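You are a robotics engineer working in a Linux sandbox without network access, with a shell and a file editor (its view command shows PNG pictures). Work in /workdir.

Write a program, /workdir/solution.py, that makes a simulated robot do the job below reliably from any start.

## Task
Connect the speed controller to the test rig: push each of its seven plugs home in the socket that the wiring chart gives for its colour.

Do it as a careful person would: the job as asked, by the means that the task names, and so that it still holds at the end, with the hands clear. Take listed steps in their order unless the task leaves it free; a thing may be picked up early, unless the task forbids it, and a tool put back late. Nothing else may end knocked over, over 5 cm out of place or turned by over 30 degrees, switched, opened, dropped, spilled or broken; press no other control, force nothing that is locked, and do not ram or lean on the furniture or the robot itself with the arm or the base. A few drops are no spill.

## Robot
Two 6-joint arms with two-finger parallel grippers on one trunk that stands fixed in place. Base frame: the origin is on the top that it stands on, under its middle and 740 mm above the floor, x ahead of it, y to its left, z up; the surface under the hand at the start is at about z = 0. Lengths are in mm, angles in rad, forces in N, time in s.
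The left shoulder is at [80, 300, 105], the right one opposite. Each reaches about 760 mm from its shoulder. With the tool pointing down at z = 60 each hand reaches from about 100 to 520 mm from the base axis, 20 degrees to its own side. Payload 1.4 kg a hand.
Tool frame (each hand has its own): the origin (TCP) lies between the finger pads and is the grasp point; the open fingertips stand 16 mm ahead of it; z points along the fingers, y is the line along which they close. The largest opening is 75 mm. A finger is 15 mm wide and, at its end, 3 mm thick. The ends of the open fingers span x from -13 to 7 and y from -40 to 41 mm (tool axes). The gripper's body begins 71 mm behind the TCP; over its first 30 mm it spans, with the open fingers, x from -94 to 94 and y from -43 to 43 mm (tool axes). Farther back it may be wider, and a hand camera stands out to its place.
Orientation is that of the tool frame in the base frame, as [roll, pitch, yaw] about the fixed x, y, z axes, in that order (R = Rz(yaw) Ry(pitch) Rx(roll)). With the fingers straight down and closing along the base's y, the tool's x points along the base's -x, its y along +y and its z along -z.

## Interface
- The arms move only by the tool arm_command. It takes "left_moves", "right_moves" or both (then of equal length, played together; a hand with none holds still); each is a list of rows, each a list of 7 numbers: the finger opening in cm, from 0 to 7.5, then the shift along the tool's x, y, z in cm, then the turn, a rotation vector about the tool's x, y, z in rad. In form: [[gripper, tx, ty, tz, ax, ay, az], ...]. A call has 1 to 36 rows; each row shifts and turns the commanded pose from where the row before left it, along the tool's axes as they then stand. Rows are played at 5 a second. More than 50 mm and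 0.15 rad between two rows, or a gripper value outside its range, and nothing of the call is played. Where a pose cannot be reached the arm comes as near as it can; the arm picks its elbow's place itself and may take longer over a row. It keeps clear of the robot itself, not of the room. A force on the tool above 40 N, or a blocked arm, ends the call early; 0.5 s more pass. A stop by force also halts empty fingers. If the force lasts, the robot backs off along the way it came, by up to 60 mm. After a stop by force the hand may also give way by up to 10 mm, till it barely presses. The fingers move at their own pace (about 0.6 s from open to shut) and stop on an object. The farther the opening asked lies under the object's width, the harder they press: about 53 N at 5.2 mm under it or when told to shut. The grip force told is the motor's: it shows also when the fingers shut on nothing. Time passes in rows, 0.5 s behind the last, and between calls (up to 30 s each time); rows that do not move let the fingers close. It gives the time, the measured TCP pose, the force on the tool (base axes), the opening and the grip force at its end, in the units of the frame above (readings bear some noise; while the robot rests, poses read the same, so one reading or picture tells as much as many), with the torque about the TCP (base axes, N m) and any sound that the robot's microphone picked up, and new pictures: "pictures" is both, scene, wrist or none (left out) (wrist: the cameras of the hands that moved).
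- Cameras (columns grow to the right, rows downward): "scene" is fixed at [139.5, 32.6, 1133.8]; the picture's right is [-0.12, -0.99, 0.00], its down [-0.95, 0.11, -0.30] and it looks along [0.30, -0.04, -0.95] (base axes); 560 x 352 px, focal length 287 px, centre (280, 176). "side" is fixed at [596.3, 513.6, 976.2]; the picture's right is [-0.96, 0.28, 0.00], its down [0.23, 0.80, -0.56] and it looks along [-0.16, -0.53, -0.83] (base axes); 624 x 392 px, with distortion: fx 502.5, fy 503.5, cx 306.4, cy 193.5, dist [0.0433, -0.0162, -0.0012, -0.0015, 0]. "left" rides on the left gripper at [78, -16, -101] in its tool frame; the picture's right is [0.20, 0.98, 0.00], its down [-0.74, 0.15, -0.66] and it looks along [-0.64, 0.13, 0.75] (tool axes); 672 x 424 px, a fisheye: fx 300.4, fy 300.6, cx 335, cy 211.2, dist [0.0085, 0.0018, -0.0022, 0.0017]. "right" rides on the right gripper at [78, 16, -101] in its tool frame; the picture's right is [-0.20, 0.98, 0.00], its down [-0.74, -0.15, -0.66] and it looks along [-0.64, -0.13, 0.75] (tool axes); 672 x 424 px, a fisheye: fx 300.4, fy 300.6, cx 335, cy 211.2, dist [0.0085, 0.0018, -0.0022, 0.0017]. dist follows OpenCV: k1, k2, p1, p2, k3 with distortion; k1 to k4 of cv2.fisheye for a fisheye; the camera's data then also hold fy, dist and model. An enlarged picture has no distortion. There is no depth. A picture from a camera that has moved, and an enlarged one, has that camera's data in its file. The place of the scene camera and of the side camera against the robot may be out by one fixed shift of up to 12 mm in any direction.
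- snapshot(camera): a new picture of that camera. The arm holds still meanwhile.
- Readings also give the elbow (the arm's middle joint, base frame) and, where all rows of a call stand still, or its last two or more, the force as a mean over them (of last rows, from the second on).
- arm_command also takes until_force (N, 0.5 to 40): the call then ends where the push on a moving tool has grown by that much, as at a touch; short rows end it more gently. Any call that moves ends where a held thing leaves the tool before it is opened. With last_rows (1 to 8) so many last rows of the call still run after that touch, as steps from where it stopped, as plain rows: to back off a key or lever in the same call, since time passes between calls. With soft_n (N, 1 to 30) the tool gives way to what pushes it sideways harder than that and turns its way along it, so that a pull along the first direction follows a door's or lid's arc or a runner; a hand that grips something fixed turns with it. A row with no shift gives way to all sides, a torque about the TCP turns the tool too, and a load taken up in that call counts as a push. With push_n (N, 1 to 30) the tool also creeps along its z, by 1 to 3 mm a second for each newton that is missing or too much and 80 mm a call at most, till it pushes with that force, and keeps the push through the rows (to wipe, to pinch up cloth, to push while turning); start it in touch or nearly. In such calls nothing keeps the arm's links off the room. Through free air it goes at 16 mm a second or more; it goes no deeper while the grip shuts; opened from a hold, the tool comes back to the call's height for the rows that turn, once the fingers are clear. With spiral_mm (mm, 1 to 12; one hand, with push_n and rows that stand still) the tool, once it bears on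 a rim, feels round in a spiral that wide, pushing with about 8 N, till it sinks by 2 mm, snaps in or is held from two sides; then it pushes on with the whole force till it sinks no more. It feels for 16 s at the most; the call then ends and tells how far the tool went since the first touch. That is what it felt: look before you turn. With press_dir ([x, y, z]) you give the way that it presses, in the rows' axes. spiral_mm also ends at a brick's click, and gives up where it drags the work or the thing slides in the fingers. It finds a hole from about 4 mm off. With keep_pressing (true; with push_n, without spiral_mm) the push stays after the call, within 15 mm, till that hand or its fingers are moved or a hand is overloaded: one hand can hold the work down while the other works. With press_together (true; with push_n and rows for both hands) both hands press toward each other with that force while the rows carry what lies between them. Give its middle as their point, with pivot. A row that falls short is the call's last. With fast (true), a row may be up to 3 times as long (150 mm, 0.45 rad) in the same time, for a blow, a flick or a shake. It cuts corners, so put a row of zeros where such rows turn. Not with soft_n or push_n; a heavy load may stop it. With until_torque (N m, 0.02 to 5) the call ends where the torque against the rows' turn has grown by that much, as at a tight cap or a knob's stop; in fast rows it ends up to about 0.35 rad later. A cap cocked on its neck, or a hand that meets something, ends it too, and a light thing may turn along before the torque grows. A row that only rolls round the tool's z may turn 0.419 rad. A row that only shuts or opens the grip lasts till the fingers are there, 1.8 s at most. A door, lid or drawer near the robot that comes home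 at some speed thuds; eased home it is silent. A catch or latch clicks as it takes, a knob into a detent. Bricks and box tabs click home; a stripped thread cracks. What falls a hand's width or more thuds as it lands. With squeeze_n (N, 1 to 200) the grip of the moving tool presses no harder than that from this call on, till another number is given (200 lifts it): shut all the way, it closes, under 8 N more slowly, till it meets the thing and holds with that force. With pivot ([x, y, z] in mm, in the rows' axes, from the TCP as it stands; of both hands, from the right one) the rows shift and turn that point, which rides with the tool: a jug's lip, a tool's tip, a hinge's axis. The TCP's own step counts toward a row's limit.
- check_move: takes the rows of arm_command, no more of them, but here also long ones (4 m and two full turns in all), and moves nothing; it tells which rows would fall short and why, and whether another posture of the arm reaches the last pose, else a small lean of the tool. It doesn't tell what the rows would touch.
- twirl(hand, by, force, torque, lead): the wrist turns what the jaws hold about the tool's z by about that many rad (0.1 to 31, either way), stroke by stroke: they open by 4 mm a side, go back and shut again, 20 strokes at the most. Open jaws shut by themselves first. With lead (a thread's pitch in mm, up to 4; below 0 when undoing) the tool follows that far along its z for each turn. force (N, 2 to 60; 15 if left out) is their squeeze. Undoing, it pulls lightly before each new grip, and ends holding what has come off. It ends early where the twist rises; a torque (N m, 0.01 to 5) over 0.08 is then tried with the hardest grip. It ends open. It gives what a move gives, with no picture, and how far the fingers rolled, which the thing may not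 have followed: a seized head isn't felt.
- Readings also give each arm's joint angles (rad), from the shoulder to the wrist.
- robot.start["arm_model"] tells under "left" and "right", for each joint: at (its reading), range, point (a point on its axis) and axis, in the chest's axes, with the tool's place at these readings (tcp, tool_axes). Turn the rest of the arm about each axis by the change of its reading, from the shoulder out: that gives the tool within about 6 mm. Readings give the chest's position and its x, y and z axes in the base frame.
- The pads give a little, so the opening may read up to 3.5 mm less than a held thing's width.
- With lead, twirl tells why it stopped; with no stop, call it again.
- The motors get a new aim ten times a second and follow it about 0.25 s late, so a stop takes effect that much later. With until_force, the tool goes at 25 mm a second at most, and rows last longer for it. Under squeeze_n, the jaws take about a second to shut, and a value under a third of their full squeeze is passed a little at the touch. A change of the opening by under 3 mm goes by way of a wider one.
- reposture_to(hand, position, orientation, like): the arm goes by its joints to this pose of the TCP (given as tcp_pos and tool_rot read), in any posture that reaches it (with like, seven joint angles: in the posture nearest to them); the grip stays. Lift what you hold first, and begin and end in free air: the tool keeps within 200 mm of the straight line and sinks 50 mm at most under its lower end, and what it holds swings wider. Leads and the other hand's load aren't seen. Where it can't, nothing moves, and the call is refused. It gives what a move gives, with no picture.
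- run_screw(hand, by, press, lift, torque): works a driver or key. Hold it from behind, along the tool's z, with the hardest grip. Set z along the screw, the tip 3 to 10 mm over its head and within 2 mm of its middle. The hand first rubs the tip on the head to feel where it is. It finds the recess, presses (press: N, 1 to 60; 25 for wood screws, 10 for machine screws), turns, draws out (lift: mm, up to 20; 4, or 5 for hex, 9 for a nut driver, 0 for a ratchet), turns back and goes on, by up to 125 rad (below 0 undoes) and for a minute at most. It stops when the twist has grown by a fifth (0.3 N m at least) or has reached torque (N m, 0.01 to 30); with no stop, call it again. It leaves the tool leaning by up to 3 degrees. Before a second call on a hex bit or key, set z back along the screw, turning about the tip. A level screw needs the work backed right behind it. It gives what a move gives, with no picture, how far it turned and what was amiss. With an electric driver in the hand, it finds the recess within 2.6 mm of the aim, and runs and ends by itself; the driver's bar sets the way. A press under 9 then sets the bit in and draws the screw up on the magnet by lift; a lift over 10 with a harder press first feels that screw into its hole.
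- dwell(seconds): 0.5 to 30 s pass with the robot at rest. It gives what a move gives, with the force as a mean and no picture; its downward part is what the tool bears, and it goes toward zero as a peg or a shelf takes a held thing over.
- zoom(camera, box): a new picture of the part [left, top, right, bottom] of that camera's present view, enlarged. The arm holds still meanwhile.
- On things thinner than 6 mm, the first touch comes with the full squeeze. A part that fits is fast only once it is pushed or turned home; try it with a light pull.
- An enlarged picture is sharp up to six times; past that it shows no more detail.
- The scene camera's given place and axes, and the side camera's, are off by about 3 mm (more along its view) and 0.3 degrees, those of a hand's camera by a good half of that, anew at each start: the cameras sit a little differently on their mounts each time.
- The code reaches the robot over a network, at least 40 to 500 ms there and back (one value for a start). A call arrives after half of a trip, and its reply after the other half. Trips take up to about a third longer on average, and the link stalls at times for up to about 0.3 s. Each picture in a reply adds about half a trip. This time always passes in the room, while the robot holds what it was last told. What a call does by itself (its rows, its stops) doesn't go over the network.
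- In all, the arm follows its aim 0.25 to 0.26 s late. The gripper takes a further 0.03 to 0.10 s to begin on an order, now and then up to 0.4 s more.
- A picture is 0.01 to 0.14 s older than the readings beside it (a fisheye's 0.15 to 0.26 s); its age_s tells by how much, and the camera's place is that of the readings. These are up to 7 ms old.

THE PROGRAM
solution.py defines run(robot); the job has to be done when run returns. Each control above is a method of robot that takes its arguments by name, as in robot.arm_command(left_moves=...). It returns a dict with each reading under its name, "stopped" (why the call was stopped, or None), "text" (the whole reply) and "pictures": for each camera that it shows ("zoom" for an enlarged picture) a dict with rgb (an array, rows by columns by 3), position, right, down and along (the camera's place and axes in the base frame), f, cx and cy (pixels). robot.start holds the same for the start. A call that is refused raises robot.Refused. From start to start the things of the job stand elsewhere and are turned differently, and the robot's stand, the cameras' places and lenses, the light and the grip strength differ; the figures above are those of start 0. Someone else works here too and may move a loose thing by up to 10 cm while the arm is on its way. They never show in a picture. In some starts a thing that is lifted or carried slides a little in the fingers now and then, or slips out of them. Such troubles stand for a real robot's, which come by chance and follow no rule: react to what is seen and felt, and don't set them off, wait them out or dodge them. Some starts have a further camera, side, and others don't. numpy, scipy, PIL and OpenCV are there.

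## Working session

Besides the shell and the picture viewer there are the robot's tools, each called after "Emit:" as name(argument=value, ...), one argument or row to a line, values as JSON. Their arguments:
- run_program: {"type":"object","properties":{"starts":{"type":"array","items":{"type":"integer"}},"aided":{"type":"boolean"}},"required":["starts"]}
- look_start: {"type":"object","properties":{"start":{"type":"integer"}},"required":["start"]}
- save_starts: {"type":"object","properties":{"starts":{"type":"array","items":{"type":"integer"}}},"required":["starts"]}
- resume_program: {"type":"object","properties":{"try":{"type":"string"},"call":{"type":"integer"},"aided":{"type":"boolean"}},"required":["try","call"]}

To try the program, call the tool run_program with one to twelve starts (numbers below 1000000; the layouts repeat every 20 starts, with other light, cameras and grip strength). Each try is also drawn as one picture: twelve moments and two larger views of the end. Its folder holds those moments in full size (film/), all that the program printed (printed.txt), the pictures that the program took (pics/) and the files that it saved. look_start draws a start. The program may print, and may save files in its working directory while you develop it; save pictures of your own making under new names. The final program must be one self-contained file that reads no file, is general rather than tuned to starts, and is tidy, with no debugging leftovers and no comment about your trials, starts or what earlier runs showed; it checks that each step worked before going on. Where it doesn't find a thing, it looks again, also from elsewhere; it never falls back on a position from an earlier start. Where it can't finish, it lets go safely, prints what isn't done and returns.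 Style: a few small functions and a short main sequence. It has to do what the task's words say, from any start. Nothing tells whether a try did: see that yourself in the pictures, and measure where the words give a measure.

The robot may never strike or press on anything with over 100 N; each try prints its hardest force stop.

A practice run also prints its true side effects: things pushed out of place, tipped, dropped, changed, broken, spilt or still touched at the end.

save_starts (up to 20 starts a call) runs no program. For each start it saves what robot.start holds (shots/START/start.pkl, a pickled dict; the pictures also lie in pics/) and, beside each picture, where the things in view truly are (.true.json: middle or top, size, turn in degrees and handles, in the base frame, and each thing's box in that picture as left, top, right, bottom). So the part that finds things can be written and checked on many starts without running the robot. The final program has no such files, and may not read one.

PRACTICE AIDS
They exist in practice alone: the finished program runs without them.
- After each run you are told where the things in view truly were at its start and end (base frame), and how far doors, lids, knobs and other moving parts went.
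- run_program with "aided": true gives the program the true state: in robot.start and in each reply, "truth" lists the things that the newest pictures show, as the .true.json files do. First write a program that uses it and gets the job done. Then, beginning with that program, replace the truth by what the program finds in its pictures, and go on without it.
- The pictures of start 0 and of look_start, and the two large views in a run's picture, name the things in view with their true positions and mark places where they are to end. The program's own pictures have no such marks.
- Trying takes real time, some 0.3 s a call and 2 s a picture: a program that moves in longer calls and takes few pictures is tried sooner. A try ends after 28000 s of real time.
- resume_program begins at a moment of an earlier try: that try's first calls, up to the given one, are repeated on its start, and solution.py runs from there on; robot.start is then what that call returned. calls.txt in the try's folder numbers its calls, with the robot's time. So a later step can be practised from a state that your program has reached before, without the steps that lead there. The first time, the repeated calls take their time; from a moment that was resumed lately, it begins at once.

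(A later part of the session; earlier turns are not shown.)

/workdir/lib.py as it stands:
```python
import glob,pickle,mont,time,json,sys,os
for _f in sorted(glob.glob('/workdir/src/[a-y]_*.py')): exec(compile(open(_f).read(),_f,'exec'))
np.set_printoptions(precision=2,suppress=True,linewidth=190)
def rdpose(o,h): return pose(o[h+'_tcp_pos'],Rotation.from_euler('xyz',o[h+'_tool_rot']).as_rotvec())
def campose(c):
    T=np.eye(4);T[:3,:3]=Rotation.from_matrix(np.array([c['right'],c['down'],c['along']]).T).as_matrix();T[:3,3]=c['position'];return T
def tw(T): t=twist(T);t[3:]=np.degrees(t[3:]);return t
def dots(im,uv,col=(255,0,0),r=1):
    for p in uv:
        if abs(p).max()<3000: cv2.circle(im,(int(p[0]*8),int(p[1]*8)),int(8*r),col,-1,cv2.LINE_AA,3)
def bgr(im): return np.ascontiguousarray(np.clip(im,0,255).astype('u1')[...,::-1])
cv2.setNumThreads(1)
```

```bash
cd /workdir && for s in 0 2; do grep -v "None stops so far" runs/010_start$s/printed.txt | grep -A1 "==\|in hand\|snap\|stopped\|mount" | grep -v "^--\|rig share\|force \[ *[-0-9. ]*\]$^" | grep  "==\|in hand\|snap\|stopped\|mount\| F " | cut -c1-110 | sed 's/the commanded pose.*//' | grep -v "F 0 aim" ; done | head -130
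```

```text
    mount shift [0.3 1.  0.9] [0.25, 0.24]
== white
    in hand [14] 0.04 [-0.5  0.2  1.4  0.  -1.9 -0. ] gap 20.0
    in hand [16] 0.03 [-5.3  0.2 -9.8 -0.  -3.3 -0. ] gap 20.0
    in hand [22] 0.10 [-0.9 -0.3  0.8 -0.  -1.9  0. ] gap 20.0
    in hand [28] 0.11 [-0.6 -0.   0.4 -0.   0.1  0.1] gap 20.0
   [41] None heard: snap
   F 12 aim -4.4 tip [-4.1 -0.3 -3.8] rot [ 0.1 -0.1  0.2] force [-17.5   0.9  -1.7]
   [42] stopped in row 3 (left hand): the arm was blocked (hand on something outside); 
   F 14 aim -1.1 tip [-9.6 -1.5 -5.6] rot [-0.   1.3 -0.2] force [-0.4  0.1 -3.1]
   [43] stopped in row 10 (left hand): the arm was blocked; 
   F 16 aim -6.6 tip [-9.5 -1.5 -5.6] rot [-0.3  0.8 -0.4] force [ 0.7 -0.9 -2.3]
    in hand [46] 0.12 [-0.5 -0.   0.3  0.   0.2 -0. ] gap 20.0
== red
    in hand [59] 0.40 [ 0.3 -0.   1.5  0.1  1.1  0.1] gap 20.1
    in hand [61] 0.46 [-0.2 -0.   0.   0.2  0.2 -0.1] gap 20.1
    in hand [67] 0.40 [-0.   0.   0.1  0.1 -0.5  0.1] gap 20.1
    in hand [73] 0.41 [ 0.4  0.  -0.2  0.  -0.2  0.1] gap 20.1
   [86] None heard: snap | stops so far: 2
   F 12 aim 0.0 tip [ 3.  -0.3  1.4] rot [-0.5 -0.5  0.1] force [-12.8  -0.6   0.7]
    in hand [91] 0.38 [ 0.1  0.3 -1.   0.   6.6  0.1] gap 20.1
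== blue
    in hand [108] 0.48 [ 0.   0.1  0.7 -0.1  0.4  0.1] gap 20.5
    in hand [110] 0.28 [-0.7  0.1  0.3 -0.1  0.3  0. ] gap 20.3
    in hand [116] 0.29 [-0.5 -0.   0.2 -0.2 -0.3  0.1] gap 20.2
    in hand [122] 0.28 [ 0.3  0.  -0.2 -0.1 -0.1  0.1] gap 20.2
   [135] None heard: snap | stops so far: 2
   F 12 aim 0.0 tip [ 3.6 -0.1  1.5] rot [-0.3 -0.5  0.1] force [-12.1  -0.3  -2.4]
   [138] stopped in row 3 (left hand): the arm was blocked; 
   F 18 aim 0.0 tip [-0.9 -0.8 -0.5] rot [-0.3  0.5 -0.4] force [ 0.   0.  -1.9]
    in hand [140] 0.16 [-0.6 -0.1  0.3 -0.1  0.7  0.1] gap 20.2
    mount shift [-0.  -2.1  3.8] [0.27, 0.39]
== purple
    in hand [161] 0.39 [-1.1 -0.   1.4  0.1  1.  -0.3] gap 20.1
    in hand [163] 0.38 [-0.2  0.1  0.  -0.   0.3  0.1] gap 20.4
    in hand [169] 0.35 [ 0.1 -0.1 -0.  -0.1 -0.7  0.1] gap 20.4
    in hand [175] 0.35 [-0. -0. -0. -0.  0.  0.] gap 20.4
   [188] None heard: snap | stops so far: 3
   F 12 aim 0.0 tip [ 2.7 -1.7  1.2] rot [-0.3 -0.6 -0.3] force [-11.   -0.9  -2.8]
   [190] stopped in row 3 (right hand): the arm was blocked; 
   F 16 aim 0.0 tip [ 0.  -0.4 -0.7] rot [-0.3  0.1  0.2] force [ 1.6  1.  -3.5]
   [191] stopped in row 9 (right hand): the arm was blocked; 
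   F 18 aim 0.0 tip [ 0.6 -0.4 -0.7] rot [-0.2 -0.3  0.1] force [ 1.7 -0.2 -2.5]
    in hand [193] 0.28 [ 0.3 -0.  -0.6 -0.1  3.1  0.1] gap 20.4
== yellow
    in hand [206] 0.49 [-1.7  0.1  0.9  0.2  2.  -0.2] gap 20.4
    in hand [208] 0.49 [-0.6 -0.   0.4  0.2  0.4 -0.1] gap 20.4
    in hand [214] 0.45 [-0.3  0.   0.1  0.1 -0.5 -0.1] gap 20.4
    in hand [220] 0.44 [-0.3  0.   0.1  0.1  0.  -0.1] gap 20.4
   [233] None heard: snap | stops so far: 5
   F 12 aim 0.0 tip [ 2.2 -1.6  2. ] rot [-0.2 -0.7 -0.3] force [-12.5  -0.9   1. ]
   [236] stopped in row 3 (right hand): the arm was blocked; 
   F 18 aim 0.0 tip [-1.9  0.2  0.3] rot [-0.   0.6  0.2] force [ 1.3 -0.1 -1.4]
    in hand [238] 0.42 [ 0.2  0.  -0.2 -0.2  0.5  0.1] gap 20.3
== green
    in hand [255] 0.28 [-1.  -0.2  1.4 -0.2  0.6  0.2] gap 20.5
    in hand [257] 0.27 [ 0.1  0.  -0.1 -0.1 -0.6  0.1] gap 20.5
    in hand [263] 0.34 [ 0.3 -0.  -0.2 -0.1 -0.2  0.2] gap 20.3
    in hand [269] 0.38 [-0.3  0.1  0.  -0.2  1.2  0.1] gap 20.3
   [283] None heard: snap | stops so far: 6
   F 14 aim 0.0 tip [ 5.  -3.6  1.5] rot [-0.2 -1.1 -0.7] force [-12.4  -0.2  -0.4]
   [285] stopped in row 3 (right hand): the arm was blocked; 
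   F 18 aim 0.0 tip [ 0.8 -0.8 -0.7] rot [ 0.2  0.3 -0.2] force [-0.2  0.4 -0.6]
    in hand [287] 0.25 [ 0.3 -0.  -0.5 -0.1  2.5  0.1] gap 20.2
    mount shift [-1.1  0.9  1.6] [0.73, 0.27]
== white
    in hand [14] 0.07 [ 1.3  0.3  0.6 -0.1  0.6  0. ] gap 20.2
    in hand [16] 0.07 [ 5.6 -0.3 12.7 -0.  -3.   0. ] gap 20.2
    in hand [22] 0.09 [ 2.2  0.   7.8  0.   4.5 -0. ] gap 20.2
    in hand [28] 0.06 [ 2.7 -0.3  5.  -0.  -2.4 -0. ] gap 20.2
   [43] stopped in row 3 (left hand): the arm was blocked; 
   F 16 aim 0.0 tip [-9.   0.  -4.7] rot [-0.3  2.6 -0.2] force [0.6 0.2 0.1]
   [44] stopped in row 10 (left hand): the arm was blocked; 
   F 18 aim -6.0 tip [-11.   -0.9  -5.2] rot [-0.3  1.6 -0.2] force [-1.1  0.1 -0.3]
    in hand [46] 0.04 [-0.9  0.2 -2.8  0.1  1.5 -0. ] gap 20.2
== red
    in hand [59] 0.47 [-1.8 -0.   0.1 -0.1  1.1  0.2] gap 20.0
    in hand [61] 0.42 [ 0.3  0.2 -0.4  0.  -0.5 -0. ] gap 20.0
    in hand [67] 0.44 [-0.4 -0.1  0.2 -0.  -0.2 -0.1] gap 20.0
    in hand [73] 0.46 [ 0.6  0.  -0.3  0.  -0.4 -0.1] gap 20.0
   [86] None heard: snap | stops so far: 2
   F 12 aim 0.0 tip [4.  2.1 1.1] rot [ 0.1 -0.9  0.4] force [-11.2   1.1   0. ]
   [88] stopped in row 3 (left hand): the arm was blocked; 
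   F 16 aim 0.0 tip [ 0.2  0.6 -0.6] rot [ 0.   0.5 -0. ] force [-0.2 -0.5  0.1]
   [89] stopped in row 9 (left hand): the arm was blocked; 
   F 18 aim 0.0 tip [ 0.4  0.6 -0.5] rot [-0.7  0.5 -0.3] force [ 1.4 -1.3 -0.2]
    in hand [91] 0.27 [-0.5 -0.1 -0.3 -0.2  4.1 -0.1] gap 20.0
== blue
    in hand [104] 0.61 [-0.1 -0.1  1.5  0.1  0.  -0.2] gap 20.4
    in hand [106] 0.28 [-0.6 -0.   0.3  0.2 -0.1 -0.1] gap 20.2
    in hand [112] 0.31 [ 0.1  0.1 -0.1  0.1  0.1 -0.1] gap 20.2
    in hand [118] 0.27 [ 0.  -0.  -0.   0.  -0.1 -0.1] gap 20.3
   [131] None heard: snap | stops so far: 4
   F 12 aim 0.0 tip [3.5 2.  1.7] rot [ 0.2 -0.9  0.3] force [-10.1   0.    1.3]
   [133] stopped in row 3 (left hand): the arm was blocked; 
   F 16 aim 0.0 tip [-0.4  0.9 -0.4] rot [-0.1  0.2  0.2] force [ 0.2 -1.1 -2.1]
   [134] stopped in row 10 (left hand): the arm was blocked; 
   F 18 aim 0.0 tip [-0.2  0.9 -0.3] rot [0.  0.2 0.2] force [ 0.4 -0.1 -2. ]
    in hand [136] 0.16 [-0.1  0.1  0.1 -0.1 -0.1  0.1] gap 20.3
    mount shift [1.8 0.4 0.8] [0.4, 0.35]
== purple
    in hand [160] 0.24 [ 0.5  0.3 -2.5  0.1  2.3  0.1] gap 20.4
    in hand [162] 0.25 [ 0.4 -0.1 -0.7  0.1 -0.7 -0.1] gap 20.3
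    in hand [168] 0.28 [-0.5  0.1  0.3  0.2  1.1 -0.2] gap 20.3
    in hand [174] 0.31 [-0.2 -0.1  0.   0.2  0.2 -0.3] gap 20.3
   [188] stopped in row 3 (right hand): the arm was blocked; 
   F 14 aim 0.0 tip [-1.3 -1.6 -0.4] rot [-0.1  0.1 -0.1] force [ 0.6  1.1 -1.5]
   [189] stopped in row 8 (right hand): the arm was blocked; 
   F 16 aim 0.0 tip [ 0.1 -1.4 -0.3] rot [-0.1  0.1 -0.1] force [ 0.9  0.  -1.5]
   [190] stopped in row 9 (right hand): the arm was blocked; 
   F 18 aim 0.0 tip [ 0.4 -1.4 -0.1] rot [ 0.1 -0.1 -0.2] force [ 1.4  0.5 -1.3]
    in hand [192] 0.20 [ 0.3 -0.2 -0.3  0.1  0.2 -0.1] gap 19.7
== yellow
   [207] stopped in row 2 (right hand): the force on the tool passed its limit at 40 N (the readings are from 
    in hand [209] 0.14 [ 1.8 -0.2  7.1  0.   1.4 -0. ] gap 21.6
    in hand [211] 0.12 [-1.7 -0.3  0.7  0.   1.  -0. ] gap 21.6
   [213] stopped in row 1 (right hand): the force on the tool passed its limit at 40 N (the readings are from 
    in hand [217] -0.00 [ -4.3   0.5 -10.4   0.    0.1  -0. ] gap 3.4
    in hand [223] 0.00 [-4.3 -0.1 -8.9 -0.   0.   0. ] gap 3.1
    in hand [241] 0.00 [-3.8 -0.  -7.2 -0.   1.6  0. ] gap 3.0
== green
    in hand [258] 0.37 [-2.2 -0.4 -0.  -0.1  0.4 -0. ] gap 20.1
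    in hand [260] 0.43 [-0.9  0.1  0.3 -0.1  0.3  0.2] gap 20.1
    in hand [266] 0.38 [-0.5  0.2  0.3 -0.1 -0.2  0.1] gap 20.1
    in hand [272] 0.34 [-0.   0.  -0.  -0.   0.1  0.1] gap 20.1
   [285] None heard: snap | stops so far: 11, the hardest at 40 N
   F 12 aim 0.0 tip [ 4.7 -3.5  1.3] rot [-0.4 -0.8 -0.4] force [-12.1  -2.    0.3]
    in hand [290] 0.31 [-0.1  0.1 -0.2 -0.   1.9  0.1] gap 20.1
```

```bash
cd /workdir && grep "stopped\|heard" runs/010_start2/printed.txt | sed 's/the commanded pose is now the measured one//g' | cut -c1-220; python dv.py 010_start2 5 380 4 14 16 22 59 61 73 91 106 118 148 153 160 174 192 199-209
```

```text
   [43] stopped in row 3 (left hand): the arm was blocked;  stops so far: 1 | stopped in row 3 (left hand): the arm was blocked; 
   [44] stopped in row 10 (left hand): the arm was blocked;  stops so far: 2 | stopped in row 10 (left hand): the arm was blocked; 
   [86] None heard: snap | stops so far: 2
   [88] stopped in row 3 (left hand): the arm was blocked;  stops so far: 3 | stopped in row 3 (left hand): the arm was blocked; 
   [89] stopped in row 9 (left hand): the arm was blocked;  stops so far: 4 | stopped in row 9 (left hand): the arm was blocked; 
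   [131] None heard: snap | stops so far: 4
   [133] stopped in row 3 (left hand): the arm was blocked;  stops so far: 5 | stopped in row 3 (left hand): the arm was blocked; 
   [134] stopped in row 10 (left hand): the arm was blocked;  stops so far: 6 | stopped in row 10 (left hand): the arm was blocked; 
   [188] stopped in row 3 (right hand): the arm was blocked;  stops so far: 7 | stopped in row 3 (right hand): the arm was blocked; 
   [189] stopped in row 8 (right hand): the arm was blocked;  heard: snap | stops so far: 8 | stopped in row 8 (right hand): the arm was blocked; 
   [190] stopped in row 9 (right hand): the arm was blocked;  stops so far: 9 | stopped in row 9 (right hand): the arm was blocked; 
   [207] stopped in row 2 (right hand): the force on the tool passed its limit at 40 N (the readings are from after the stop);  stops so far: 10, the hardest at 40 N | stopped in row 2 (right hand): the force on the tool
   [212] None heard: pop | stops so far: 10, the hardest at 40 N
   [213] stopped in row 1 (right hand): the force on the tool passed its limit at 40 N (the readings are from after the stop);  heard: thud | stops so far: 11, the hardest at 40 N | stopped in row 1 (right hand): the for
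   [285] None heard: snap | stops so far: 11, the hardest at 40 N
```

View /workdir/v/a.png

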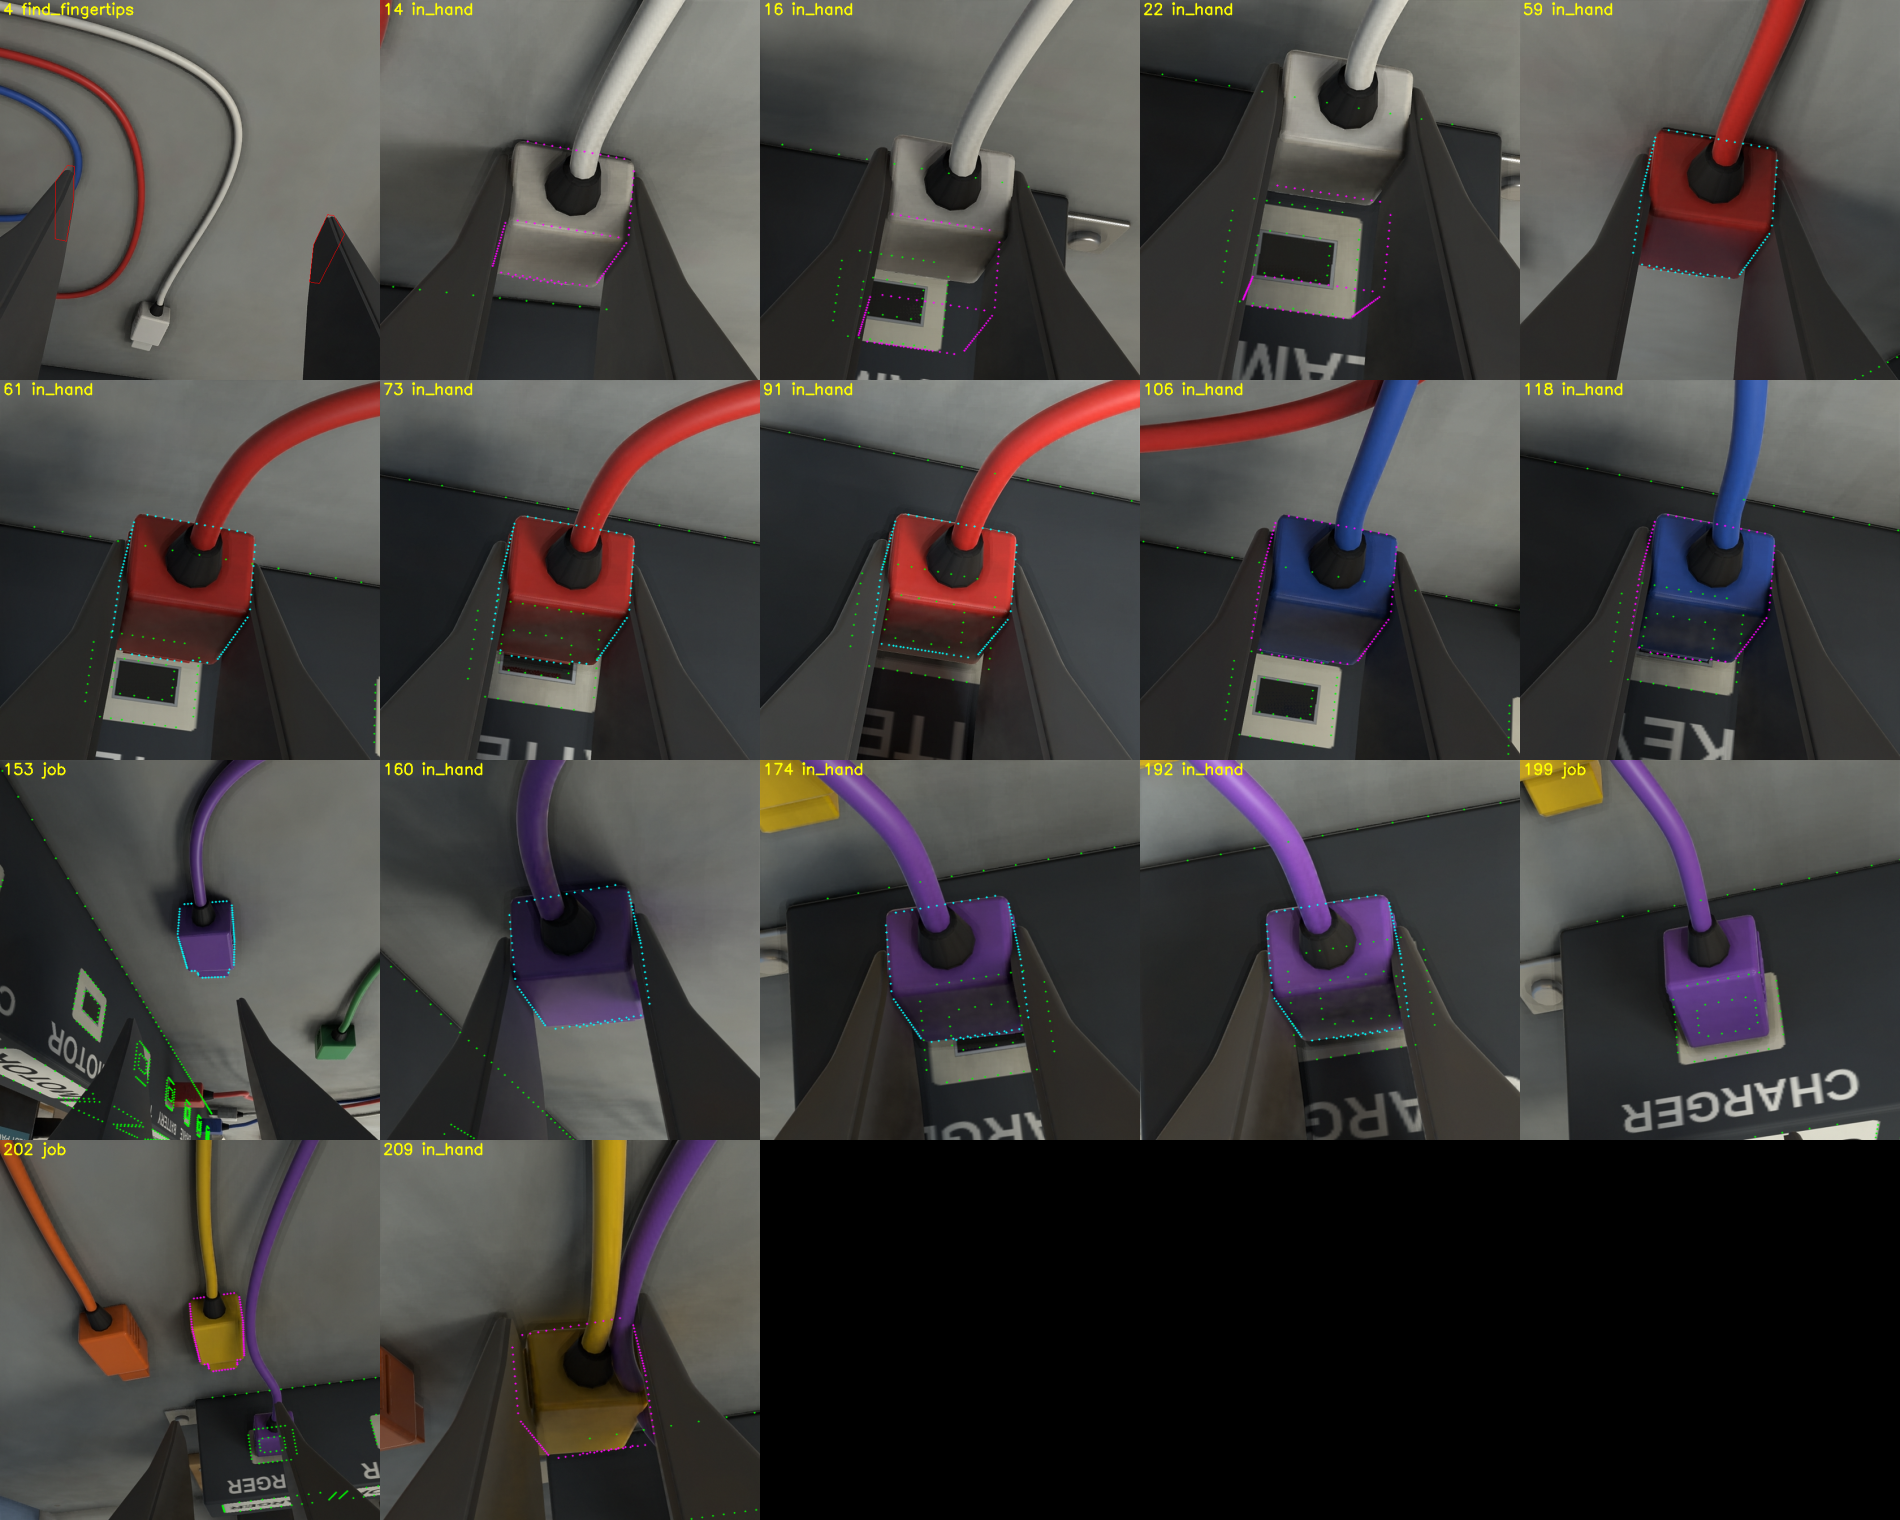

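```bash
cd /workdir && ls runs/010_start0/ runs/010_start0/film; python dv.py 010_start0 3 600 53-57 98-102 152-155 199-203 247-251
```

```text
runs/010_start0/:
calls.txt
film
film.png
log.pkl
pics
printed.txt
solution.py

runs/010_start0/film:
00_0s.png
01_24s.png
02_41s.png
03_63s.png
04_91s.png
05_115s.png
06_137s.png
07_173s.png
08_220s.png
09_274s.png
10_322s.png
11_382s.png
```

View /workdir/runs/010_start0/film.png

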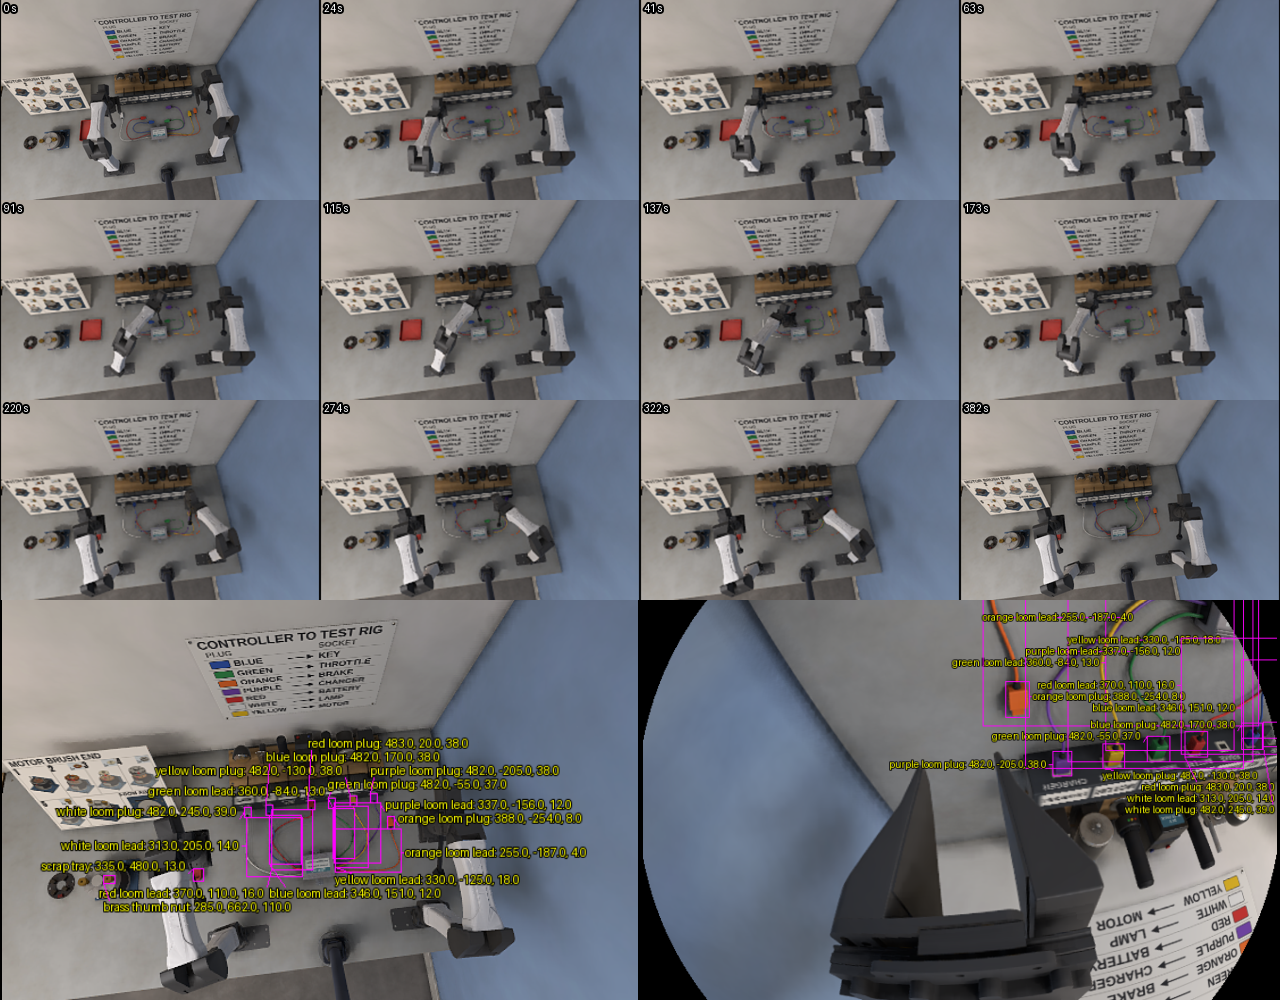

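```bash
cd /workdir && ls -la . src && cat src/a_head.py src/b_vision.py
```

```text
.:
total 212
drwxr-xr-x  8 agent agent  4096 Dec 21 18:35 .
drwxr-xr-x 22 root  root   4096 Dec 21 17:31 ..
-rw-r--r--  1 agent agent  1344 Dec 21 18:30 dv.py
-rw-r--r--  1 agent agent  5101 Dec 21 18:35 exp1.py
-rw-r--r--  1 agent agent   899 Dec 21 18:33 exp2.py
-rw-r--r--  1 agent agent  4250 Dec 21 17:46 fitgeo.py
-rw-r--r--  1 agent agent  4318 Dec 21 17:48 fitplug.py
-rw-r--r--  1 agent agent  1528 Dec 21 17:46 geo.pkl
-rw-r--r--  1 agent agent  2446 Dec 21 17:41 kin.py
-rw-r--r--  1 agent agent   765 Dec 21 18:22 lib.py
-rw-r--r--  1 agent agent   790 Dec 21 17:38 mont.py
-rw-r--r--  1 agent agent 63534 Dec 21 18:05 obs.pkl
drwxr-xr-x  2 agent agent  4096 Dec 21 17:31 pics
drwxr-xr-x 20 agent agent  4096 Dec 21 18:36 runs
drwxr-xr-x 22 agent agent  4096 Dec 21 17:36 shots
-rw-r--r--  1 agent agent 37901 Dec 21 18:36 solution.py
drwxr-xr-x  2 agent agent  4096 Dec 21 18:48 src
drwxr-xr-x  3 agent agent  4096 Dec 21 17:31 start0
-rw-r--r--  1 agent agent   125 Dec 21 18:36 t1.py
-rw-r--r--  1 agent agent  1226 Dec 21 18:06 t_cal.py
-rw-r--r--  1 agent agent  1375 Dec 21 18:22 t_plug.py
-rw-r--r--  1 agent agent  1036 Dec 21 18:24 t_plug2.py
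-rw-r--r--  1 agent agent  1052 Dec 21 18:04 t_rig.py
-rw-r--r--  1 agent agent   987 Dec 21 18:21 t_white.py
drwxr-xr-x  2 agent agent  4096 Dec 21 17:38 v
-rw-r--r--  1 agent agent  1517 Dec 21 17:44 vt.py

src:
total 56
drwxr-xr-x 2 agent agent  4096 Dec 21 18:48 .
drwxr-xr-x 8 agent agent  4096 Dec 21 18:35 ..
-rw-r--r-- 1 agent agent  3361 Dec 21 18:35 a_head.py
-rw-r--r-- 1 agent agent 12289 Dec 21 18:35 b_vision.py
-rw-r--r-- 1 agent agent  6097 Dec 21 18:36 c_plugs.py
-rw-r--r-- 1 agent agent  2783 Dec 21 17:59 collect.py
-rw-r--r-- 1 agent agent  9561 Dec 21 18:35 d_arm.py
-rw-r--r-- 1 agent agent  1552 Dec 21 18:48 z_dev.py
"""Plug the speed controller's seven leads into the test rig, as the wiring chart says.

Everything is measured with the hand cameras.  Lengths are mm, forces N, poses 4x4 matrices.
Bench frame: origin on the bench under the middle socket, x into the rig, y left, z up.
Plug frame: origin in the middle of the body, x toward the nose, y across its wide side.
"""
import itertools

import cv2
import numpy as np
from scipy.optimize import least_squares, linear_sum_assignment
from scipy.spatial.transform import Rotation

# The rig: a row of framed sockets in its front face, and a label on top over each.
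SOCKET_Y = 75.0 * np.arange(-3, 4)
SOCKET_Z = 38.0
FRAME_HALF, HOLE_HALF = (13.6, 11.15), (7.6, 4.6)
RIG_TOP, RIG_FOOT, RIG_HALF, RIG_DEPTH = 70.0, 1.3, 270.0, 45.0
LABEL_HALF, LABEL_X = 34.15, (4.9, 31.9)

# A plug: body and nose as rounded boxes (middle, half sizes, edge radius).
BODY = (np.zeros(3), np.array([13.0, 10.5, 8.0]), 1.5)
NOSE = (np.array([18.0, 0.0, 0.0]), np.array([7.0, 7.25, 4.4]), 1.5)
RELIEF = (np.array([-17.0, 0.0, 0.0]), np.array([4.0, 3.5, 3.5]), 0.0)
BODY_FRONT, NOSE_TIP = 13.0, 25.0
PLUG_SCORE = 0.3
DEBUG = False
HUES = {"red": 0.0, "orange": 20.0, "yellow": 47.0, "green": 133.0, "blue": 222.0, "purple": 271.0}
COLOURS = (*HUES, "white")

# The hand, in the tool frame.  A finger's y counts outward from its pad.
FINGER = np.array([[7, 0, 16], [7, 2, 16], [-5, 0, 16], [-5, 2, 16], [7, 7, -17], [-27, 0, -7],
                   [-27, 6, -7], [7, 15, -35], [7, 23, -52], [7, 23, -68], [7, 0, -68],
                   [-49, 0, -30], [-49, 13, -30], [-90, 0, -50], [-90, 23, -52]], float)
PALM = np.array(list(itertools.product((-94, 12), (-43, 43), (-101, -61))), float)
JOINT_STIFFNESS = np.array([80.0, 80.0, 80.0, 10.0, 10.0, 10.0])  # N m / rad
JOINT_SLACK = np.array([3.0, 4.0, 3.0, 4.0, 4.0, 4.0]) * 1e-3  # rad that friction holds back


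class Setback(Exception):
    """A step did not work out."""


# ---------------------------------------------------------------- poses

def pose(shift=(0, 0, 0), turn=(0, 0, 0)):
    out = np.eye(4)
    out[:3, :3] = Rotation.from_rotvec(np.array(turn, float)).as_matrix()
    out[:3, 3] = shift
    return out


def twist(matrix):
    """The shift and the rotation vector of a pose, as six numbers."""
    return np.r_[matrix[:3, 3], Rotation.from_matrix(matrix[:3, :3]).as_rotvec()]


def inv(matrix):
    return np.linalg.inv(matrix)


def adjoint(matrix):
    """Turns a small motion given in a frame into the same motion given in that frame's parent."""
    turn = matrix[:3, :3]
    return np.block([[turn, np.cross(matrix[:3, 3], turn.T).T], [np.zeros((3, 3)), turn]])


def apply(matrix, points):
    return np.asarray(points, float) @ matrix[:3, :3].T + matrix[:3, 3]


def unit(vectors):
    return vectors / (np.linalg.norm(vectors, axis=-1, keepdims=True) + 1e-12)


def level(position, yaw=0.0):
    """A level frame at a position, turned by yaw degrees."""
    return pose(position, (0, 0, np.radians(yaw)))


def hand_pose(position, yaw, tilt, roll=0.0):
    """The tool pointing down, then tilted forward by tilt degrees toward the heading yaw."""
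    return (level(position, yaw) @ pose(turn=(np.radians(roll), 0, 0))
            @ pose(turn=(0, np.pi - np.radians(tilt), 0)))


def heading(matrix):
    return np.degrees(np.arctan2(matrix[1, 0], matrix[0, 0]))


# ---------------------------------------------------------------- pictures and model fitting

def hand_parts(gap):
    """Point sets whose convex hulls cover the two fingers and the palm."""
    finger = FINGER + [0, gap / 2, 0]
    return [finger, finger * [1, -1, 1], PALM]


def paint(canvas, pixels, value):
    """Fill the convex hull of some points of a picture."""
    cv2.fillConvexPoly(canvas, cv2.convexHull((8 * pixels).astype(np.int32)), value, shift=3)


class View:
    """An enlarged picture of a hand camera.  Its methods take poses in the camera's frame."""

    def __init__(self, picture, camera, mount, gap):
        self.camera = camera
        self.rgb = cv2.GaussianBlur(np.asarray(picture["rgb"], np.float32), (0, 0), 0.7)
        self.grey = self.rgb.mean(axis=2)
        self.f = picture["f"]
        self.centre = np.array([picture["cx"], picture["cy"]]) - 0.5
        self.size = np.array(self.grey.shape[::-1])
        self.hand = np.zeros(self.grey.shape, np.float32)
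        for part in hand_parts(gap):
            paint(self.hand, self.pixels(apply(inv(mount), part)), 1.0)
        margin = 2 * int(self.f / 70) + 1
        self.hand = cv2.dilate(self.hand, np.ones((margin, margin)))

    def pixels(self, points):
        return self.centre + self.f * points[..., :2] / np.maximum(points[..., 2:], 5.0)

    def ray(self, pixel):
        return unit(np.r_[(np.asarray(pixel) - self.centre) / self.f, 1.0])

    def shows(self, points, border=3):
        """Which points lie inside the picture."""
        at = self.pixels(points)
        return (points[:, 2] > 20) & (at > border).all(1) & (at < self.size - border).all(1)

    def sample(self, field, pixels, outside=0.0):
        pixels = pixels.astype(np.float32)
        return cv2.remap(field, pixels[..., 0], pixels[..., 1], cv2.INTER_LINEAR,
                         borderValue=(outside,) * 3)

    def flatten(self, field, plane, width, height, scale):
        """A square-on picture of a patch round a plane's origin: its x right, its y down."""
        x, y = np.meshgrid(np.arange(-width / 2, width / 2, 1 / scale),
                           np.arange(-height / 2, height / 2, 1 / scale))
        return self.sample(field, self.pixels(apply(plane, np.dstack([x, y, 0 * x]))))

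    def bench_grey(self):
        """How light the bench in front of the rig is."""
        bench = self.flatten(self.grey * (1 - self.hand), inv(self.camera) @ pose((-110, 0, 0)), 190, 800, 0.2)
        return np.percentile(bench[bench > 0] if bench.any() else self.grey, 60)


def match(view, field, guesses, patches, slack, px_per_mm=1.5):
    """Slide each guess across the picture by up to slack; return the best contrast and its pose.

    patches(pose) gives (corners, weight) in the thing's frame, in the order in which they cover
    each other: where the field should be high or low.
    """
    best = (-np.inf, guesses[0])
    distance = guesses[0][2, 3]
    scale = min(1.0, px_per_mm * distance / view.f)
    pad = int(slack * view.f / distance * scale) + 1
    small = cv2.resize(field, None, fx=scale, fy=scale, interpolation=cv2.INTER_AREA)
    padded = cv2.copyMakeBorder(small, pad, pad, pad, pad, cv2.BORDER_REPLICATE)
    for guess in guesses:
        points, weights = zip(*patches(guess))
        placed = apply(guess, points)
        at = (view.pixels(placed) + 0.5) * scale - 0.5
        low = np.maximum(at.min((0, 1)), 0).astype(int)
        high = np.minimum(at.max((0, 1)) + 1, small.shape[::-1]).astype(int)
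        template = np.zeros(np.maximum(high - low, 1)[::-1], np.float32)
        for corners, depths, weight in zip(at - low, placed[..., 2], weights):
            if depths.min() > 5:
                paint(template, corners, weight)
        lit, unlit = np.maximum(template, 0), np.maximum(-template, 0)
        if (high - low).min() < 4 or not lit.any() or not unlit.any():
            continue
        window = padded[low[1]:high[1] + 2 * pad, low[0]:high[0] + 2 * pad]
        scores = cv2.matchTemplate(window, lit / lit.sum() - unlit / unlit.sum(), cv2.TM_CCORR)
        _, score, _, place = cv2.minMaxLoc(scores)
        if score > best[0]:
            shift = (np.array(place) - pad) / scale * distance / view.f
            best = (score, pose((*shift, 0)) @ guess)
    return best


def find_edges(view, field, at, normals, reach, contrast):
    """Along each normal, how far off the field falls most steeply, and whether it clearly does."""
    steps = np.arange(-np.ceil(reach) - 2, np.ceil(reach) + 2.1, 0.5)
    profile = view.sample(field, at[:, None] + steps[:, None] * normals[:, None])
    fall = np.maximum(profile[:, :-4] - profile[:, 4:], 0)
    steps = steps[2:-2]
    peak = (fall * np.exp(-0.5 * (steps / (1.5 * reach)) ** 2)).argmax(1)
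    top = fall[np.arange(len(at)), peak]
    crest = np.maximum(fall - 0.6 * top[:, None], 0) * (np.abs(steps - steps[peak, None]) <= 2.5)
    return (crest * steps).sum(1) / (crest.sum(1) + 1e-9), top > contrast


def fit_edges(view, field, guess, outline, hidden, spread, reaches, contrast):
    """Refine a pose until the thing's outline lies on falling edges of the field.

    outline(pose) gives points with their tangents and outward directions, spread the guess's
    uncertainty in the thing's frame, reaches the search widths in mm, coarse to fine.
    Returns the pose, the share of the outline that was found, and the information matrix.
    """
    found, share, prior = guess, 0.0, np.diag(1 / np.square(spread))
    information = np.zeros((6, 6))
    for reach in reaches:
        local, tangents, outward = outline(found)
        points, turn = apply(found, local), found[:3, :3]
        keep = view.shows(points) & (view.sample(hidden, view.pixels(points)[None])[0] == 0)
        if keep.sum() < 12:
            return guess, 0.0, information
        local, points, tangents, outward = local[keep], points[keep], tangents[keep], outward[keep]
        at = view.pixels(points)
        normals = unit((view.pixels(points + 0.1 * tangents @ turn.T) - at)[:, ::-1] * [1, -1])
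        outside = view.pixels(points + 0.1 * outward @ turn.T) - at
        normals *= np.sign((outside * normals).sum(1, keepdims=True))
        reach_px = max(2.0, reach * view.f / np.median(points[:, 2]))
        offsets, clear = find_edges(view, field, at, normals, reach_px, contrast)
        depth = points[:, 2:]
        by_shift = view.f / depth * np.c_[normals, -(normals * points[:, :2] / depth).sum(1)] @ turn
        jacobian = np.c_[by_shift, np.cross(local, by_shift)]
        drift, step = twist(inv(guess) @ found), np.zeros(6)
        for width in reach_px * np.array([1.0, 0.5, 0.3, 0.2, 0.2]):
            weights = clear / (1 + ((offsets - jacobian @ step) / width) ** 2) ** 2
            weights /= (0.6 + width) ** 2 * 2
            information = jacobian.T @ (weights[:, None] * jacobian)
            step = np.linalg.solve(information + prior, jacobian.T @ (weights * offsets) - prior @ drift)
        share = np.mean(clear & (np.abs(offsets - jacobian @ step) < 0.4 * reach_px))
        found = found @ pose(step[:3], step[3:])
    return found, share, information


# ---------------------------------------------------------------- the rig

def rectangle(middle, first, second):
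    """Corners, in order, of a rectangle with the given half sides."""
    return np.array(middle, float) + np.array([[-1, -1], [1, -1], [1, 1], [-1, 1]]) @ [first, second]


def rig_model(taken):
    """The rig's light and dark patches and its light-to-dark edges, without taken sockets."""
    patches, edges = [], []

    def border(corners, sign, count):
        for start, end in zip(corners, np.roll(corners, -1, 0)):
            outward = sign * unit((start + end) / 2 - corners.mean(0))
            edges.extend((start + t * (end - start), unit(end - start), outward)
                         for t in np.linspace(0.15, 0.85, count))

    for index, y in enumerate(SOCKET_Y):
        label = rectangle((np.mean(LABEL_X), y, RIG_TOP), (np.ptp(LABEL_X) / 2, 0, 0), (0, LABEL_HALF, 0))
        patches += [(rectangle((0, y, 30), (0, 37.5, 0), (0, 0, 24)), -0.25), (label, 0.3)]
        border(label, 1, 8)
        edges += [((0, y + dy, RIG_FOOT), (0, 1, 0), (0, 0, 1)) for dy in np.linspace(-33, 33, 10)]
        if index not in taken:
            for (wide, high), sign in ((FRAME_HALF, 1), (HOLE_HALF, -1)):
                corners = rectangle((0, y, SOCKET_Z), (0, wide, 0), (0, 0, high))
                patches.append((corners, 1.0 * sign))
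                border(corners, sign, 8 if sign > 0 else 4)
    return patches, np.array(edges, float).transpose(1, 0, 2)


def fit_rig(view, guess, taken=(), slack=25.0, hidden=None):
    """The bench frame as a camera sees it, the share of the rig found, and the information."""
    patches, (points, tangents, outward) = rig_model(taken)
    hidden = view.hand if hidden is None else np.maximum(view.hand, hidden)
    sockets = apply(guess, [(0, y, SOCKET_Z) for y in SOCKET_Y])
    middle = view.ray(view.size / 2)
    pivot = pose((0, SOCKET_Y[np.argmax(unit(sockets) @ middle)], SOCKET_Z))
    points = points - pivot[:3, 3]
    found = guess @ pivot
    if slack:
        dark, light = np.percentile(view.grey[hidden == 0], (10, 99))
        field = np.clip(2.5 * (view.grey - dark) / (light - dark) - 1, -1, 1) * (1 - hidden)
        guesses = [found @ pose(found[2, :3] * dz, found[2, :3] * np.radians(turn))
                   for dz in (0, -10, 10) for turn in (0, -2, 2, -4, 4)]
        patches = [(corners - pivot[:3, 3], weight) for corners, weight in patches]
        found = match(view, field.astype(np.float32), guesses, lambda _: patches, slack, 0.8)[1]

    spread = (10, 10, 10, 0.05, 0.05, 0.05) if slack else (4, 4, 4, 0.012, 0.012, 0.012)
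    found, share, information = fit_edges(view, view.grey, found, lambda _: (points, tangents, outward),
                                          hidden, spread, (5, 4, 3, 2, 1.2, 0.8, 0.8), 10.0)
    carry = adjoint(inv(pivot))
    return found @ inv(pivot), share, carry.T @ information @ carry


def socket_rings(view):
    """Rays to all light rings with a dark hole of a socket's proportions."""
    rays = []
    for limit in np.linspace(0.35, 0.7, 4) * np.percentile(view.grey, 99):
        contours, tree = cv2.findContours((view.grey > limit).astype(np.uint8), cv2.RETR_CCOMP,
                                          cv2.CHAIN_APPROX_NONE)
        for contour, (_, _, child, parent) in zip(contours, tree[0] if contours else ()):
            area = cv2.contourArea(contour)
            if parent >= 0 or child < 0 or area < 60 or tree[0][child][0] >= 0:
                continue
            solid = area > 0.88 * cv2.contourArea(cv2.convexHull(contour))
            ray = view.ray(contour[:, 0].mean(0))
            if (solid and 0.1 < cv2.contourArea(contours[child]) / area < 0.5
                    and all(np.linalg.norm(ray - other) > 0.01 for other in rays)):
                rays.append(ray)
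    return np.array(rays).reshape(-1, 3)


def search_rig(view, up):
    """Fit the rig with no guess but the way up, from a picture of the whole socket row."""
    rays, tried, fits = socket_rings(view), [], [(None, 0.0, None)]
    for half, pair, middle in itertools.product((3, 2), itertools.combinations(rays, 2), rays):
        ranges = np.linalg.lstsq(np.transpose(pair), middle, rcond=None)[0]
        if ranges.min() < 0.2:
            continue
        ends = ranges[:, None] * pair
        ends *= np.ptp(SOCKET_Y[:2 * half + 1]) / np.linalg.norm(ends[1] - ends[0])
        left = unit(ends[1] - ends[0])
        left *= np.sign(np.cross(left, up) @ middle)
        ahead = unit(np.cross(left, up))
        row = np.vstack([np.c_[ahead, left, np.cross(ahead, left), ends.mean(0)], (0, 0, 0, 1)])
        for y in SOCKET_Y[half:-half]:
            guess = row @ pose((0, -y, -SOCKET_Z))
            sockets = unit(apply(guess, [(0, y, SOCKET_Z) for y in SOCKET_Y]))
            hits = (np.linalg.norm(sockets[:, None] - rays, axis=2).min(1) < 0.01).sum()
            if hits >= 4 and all(np.linalg.norm(guess[:3, 3] - old) > 30 for old in tried):
                tried.append(guess[:3, 3])
                fits.append(fit_rig(view, guess))
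    return max(fits, key=lambda fit: fit[1])
```

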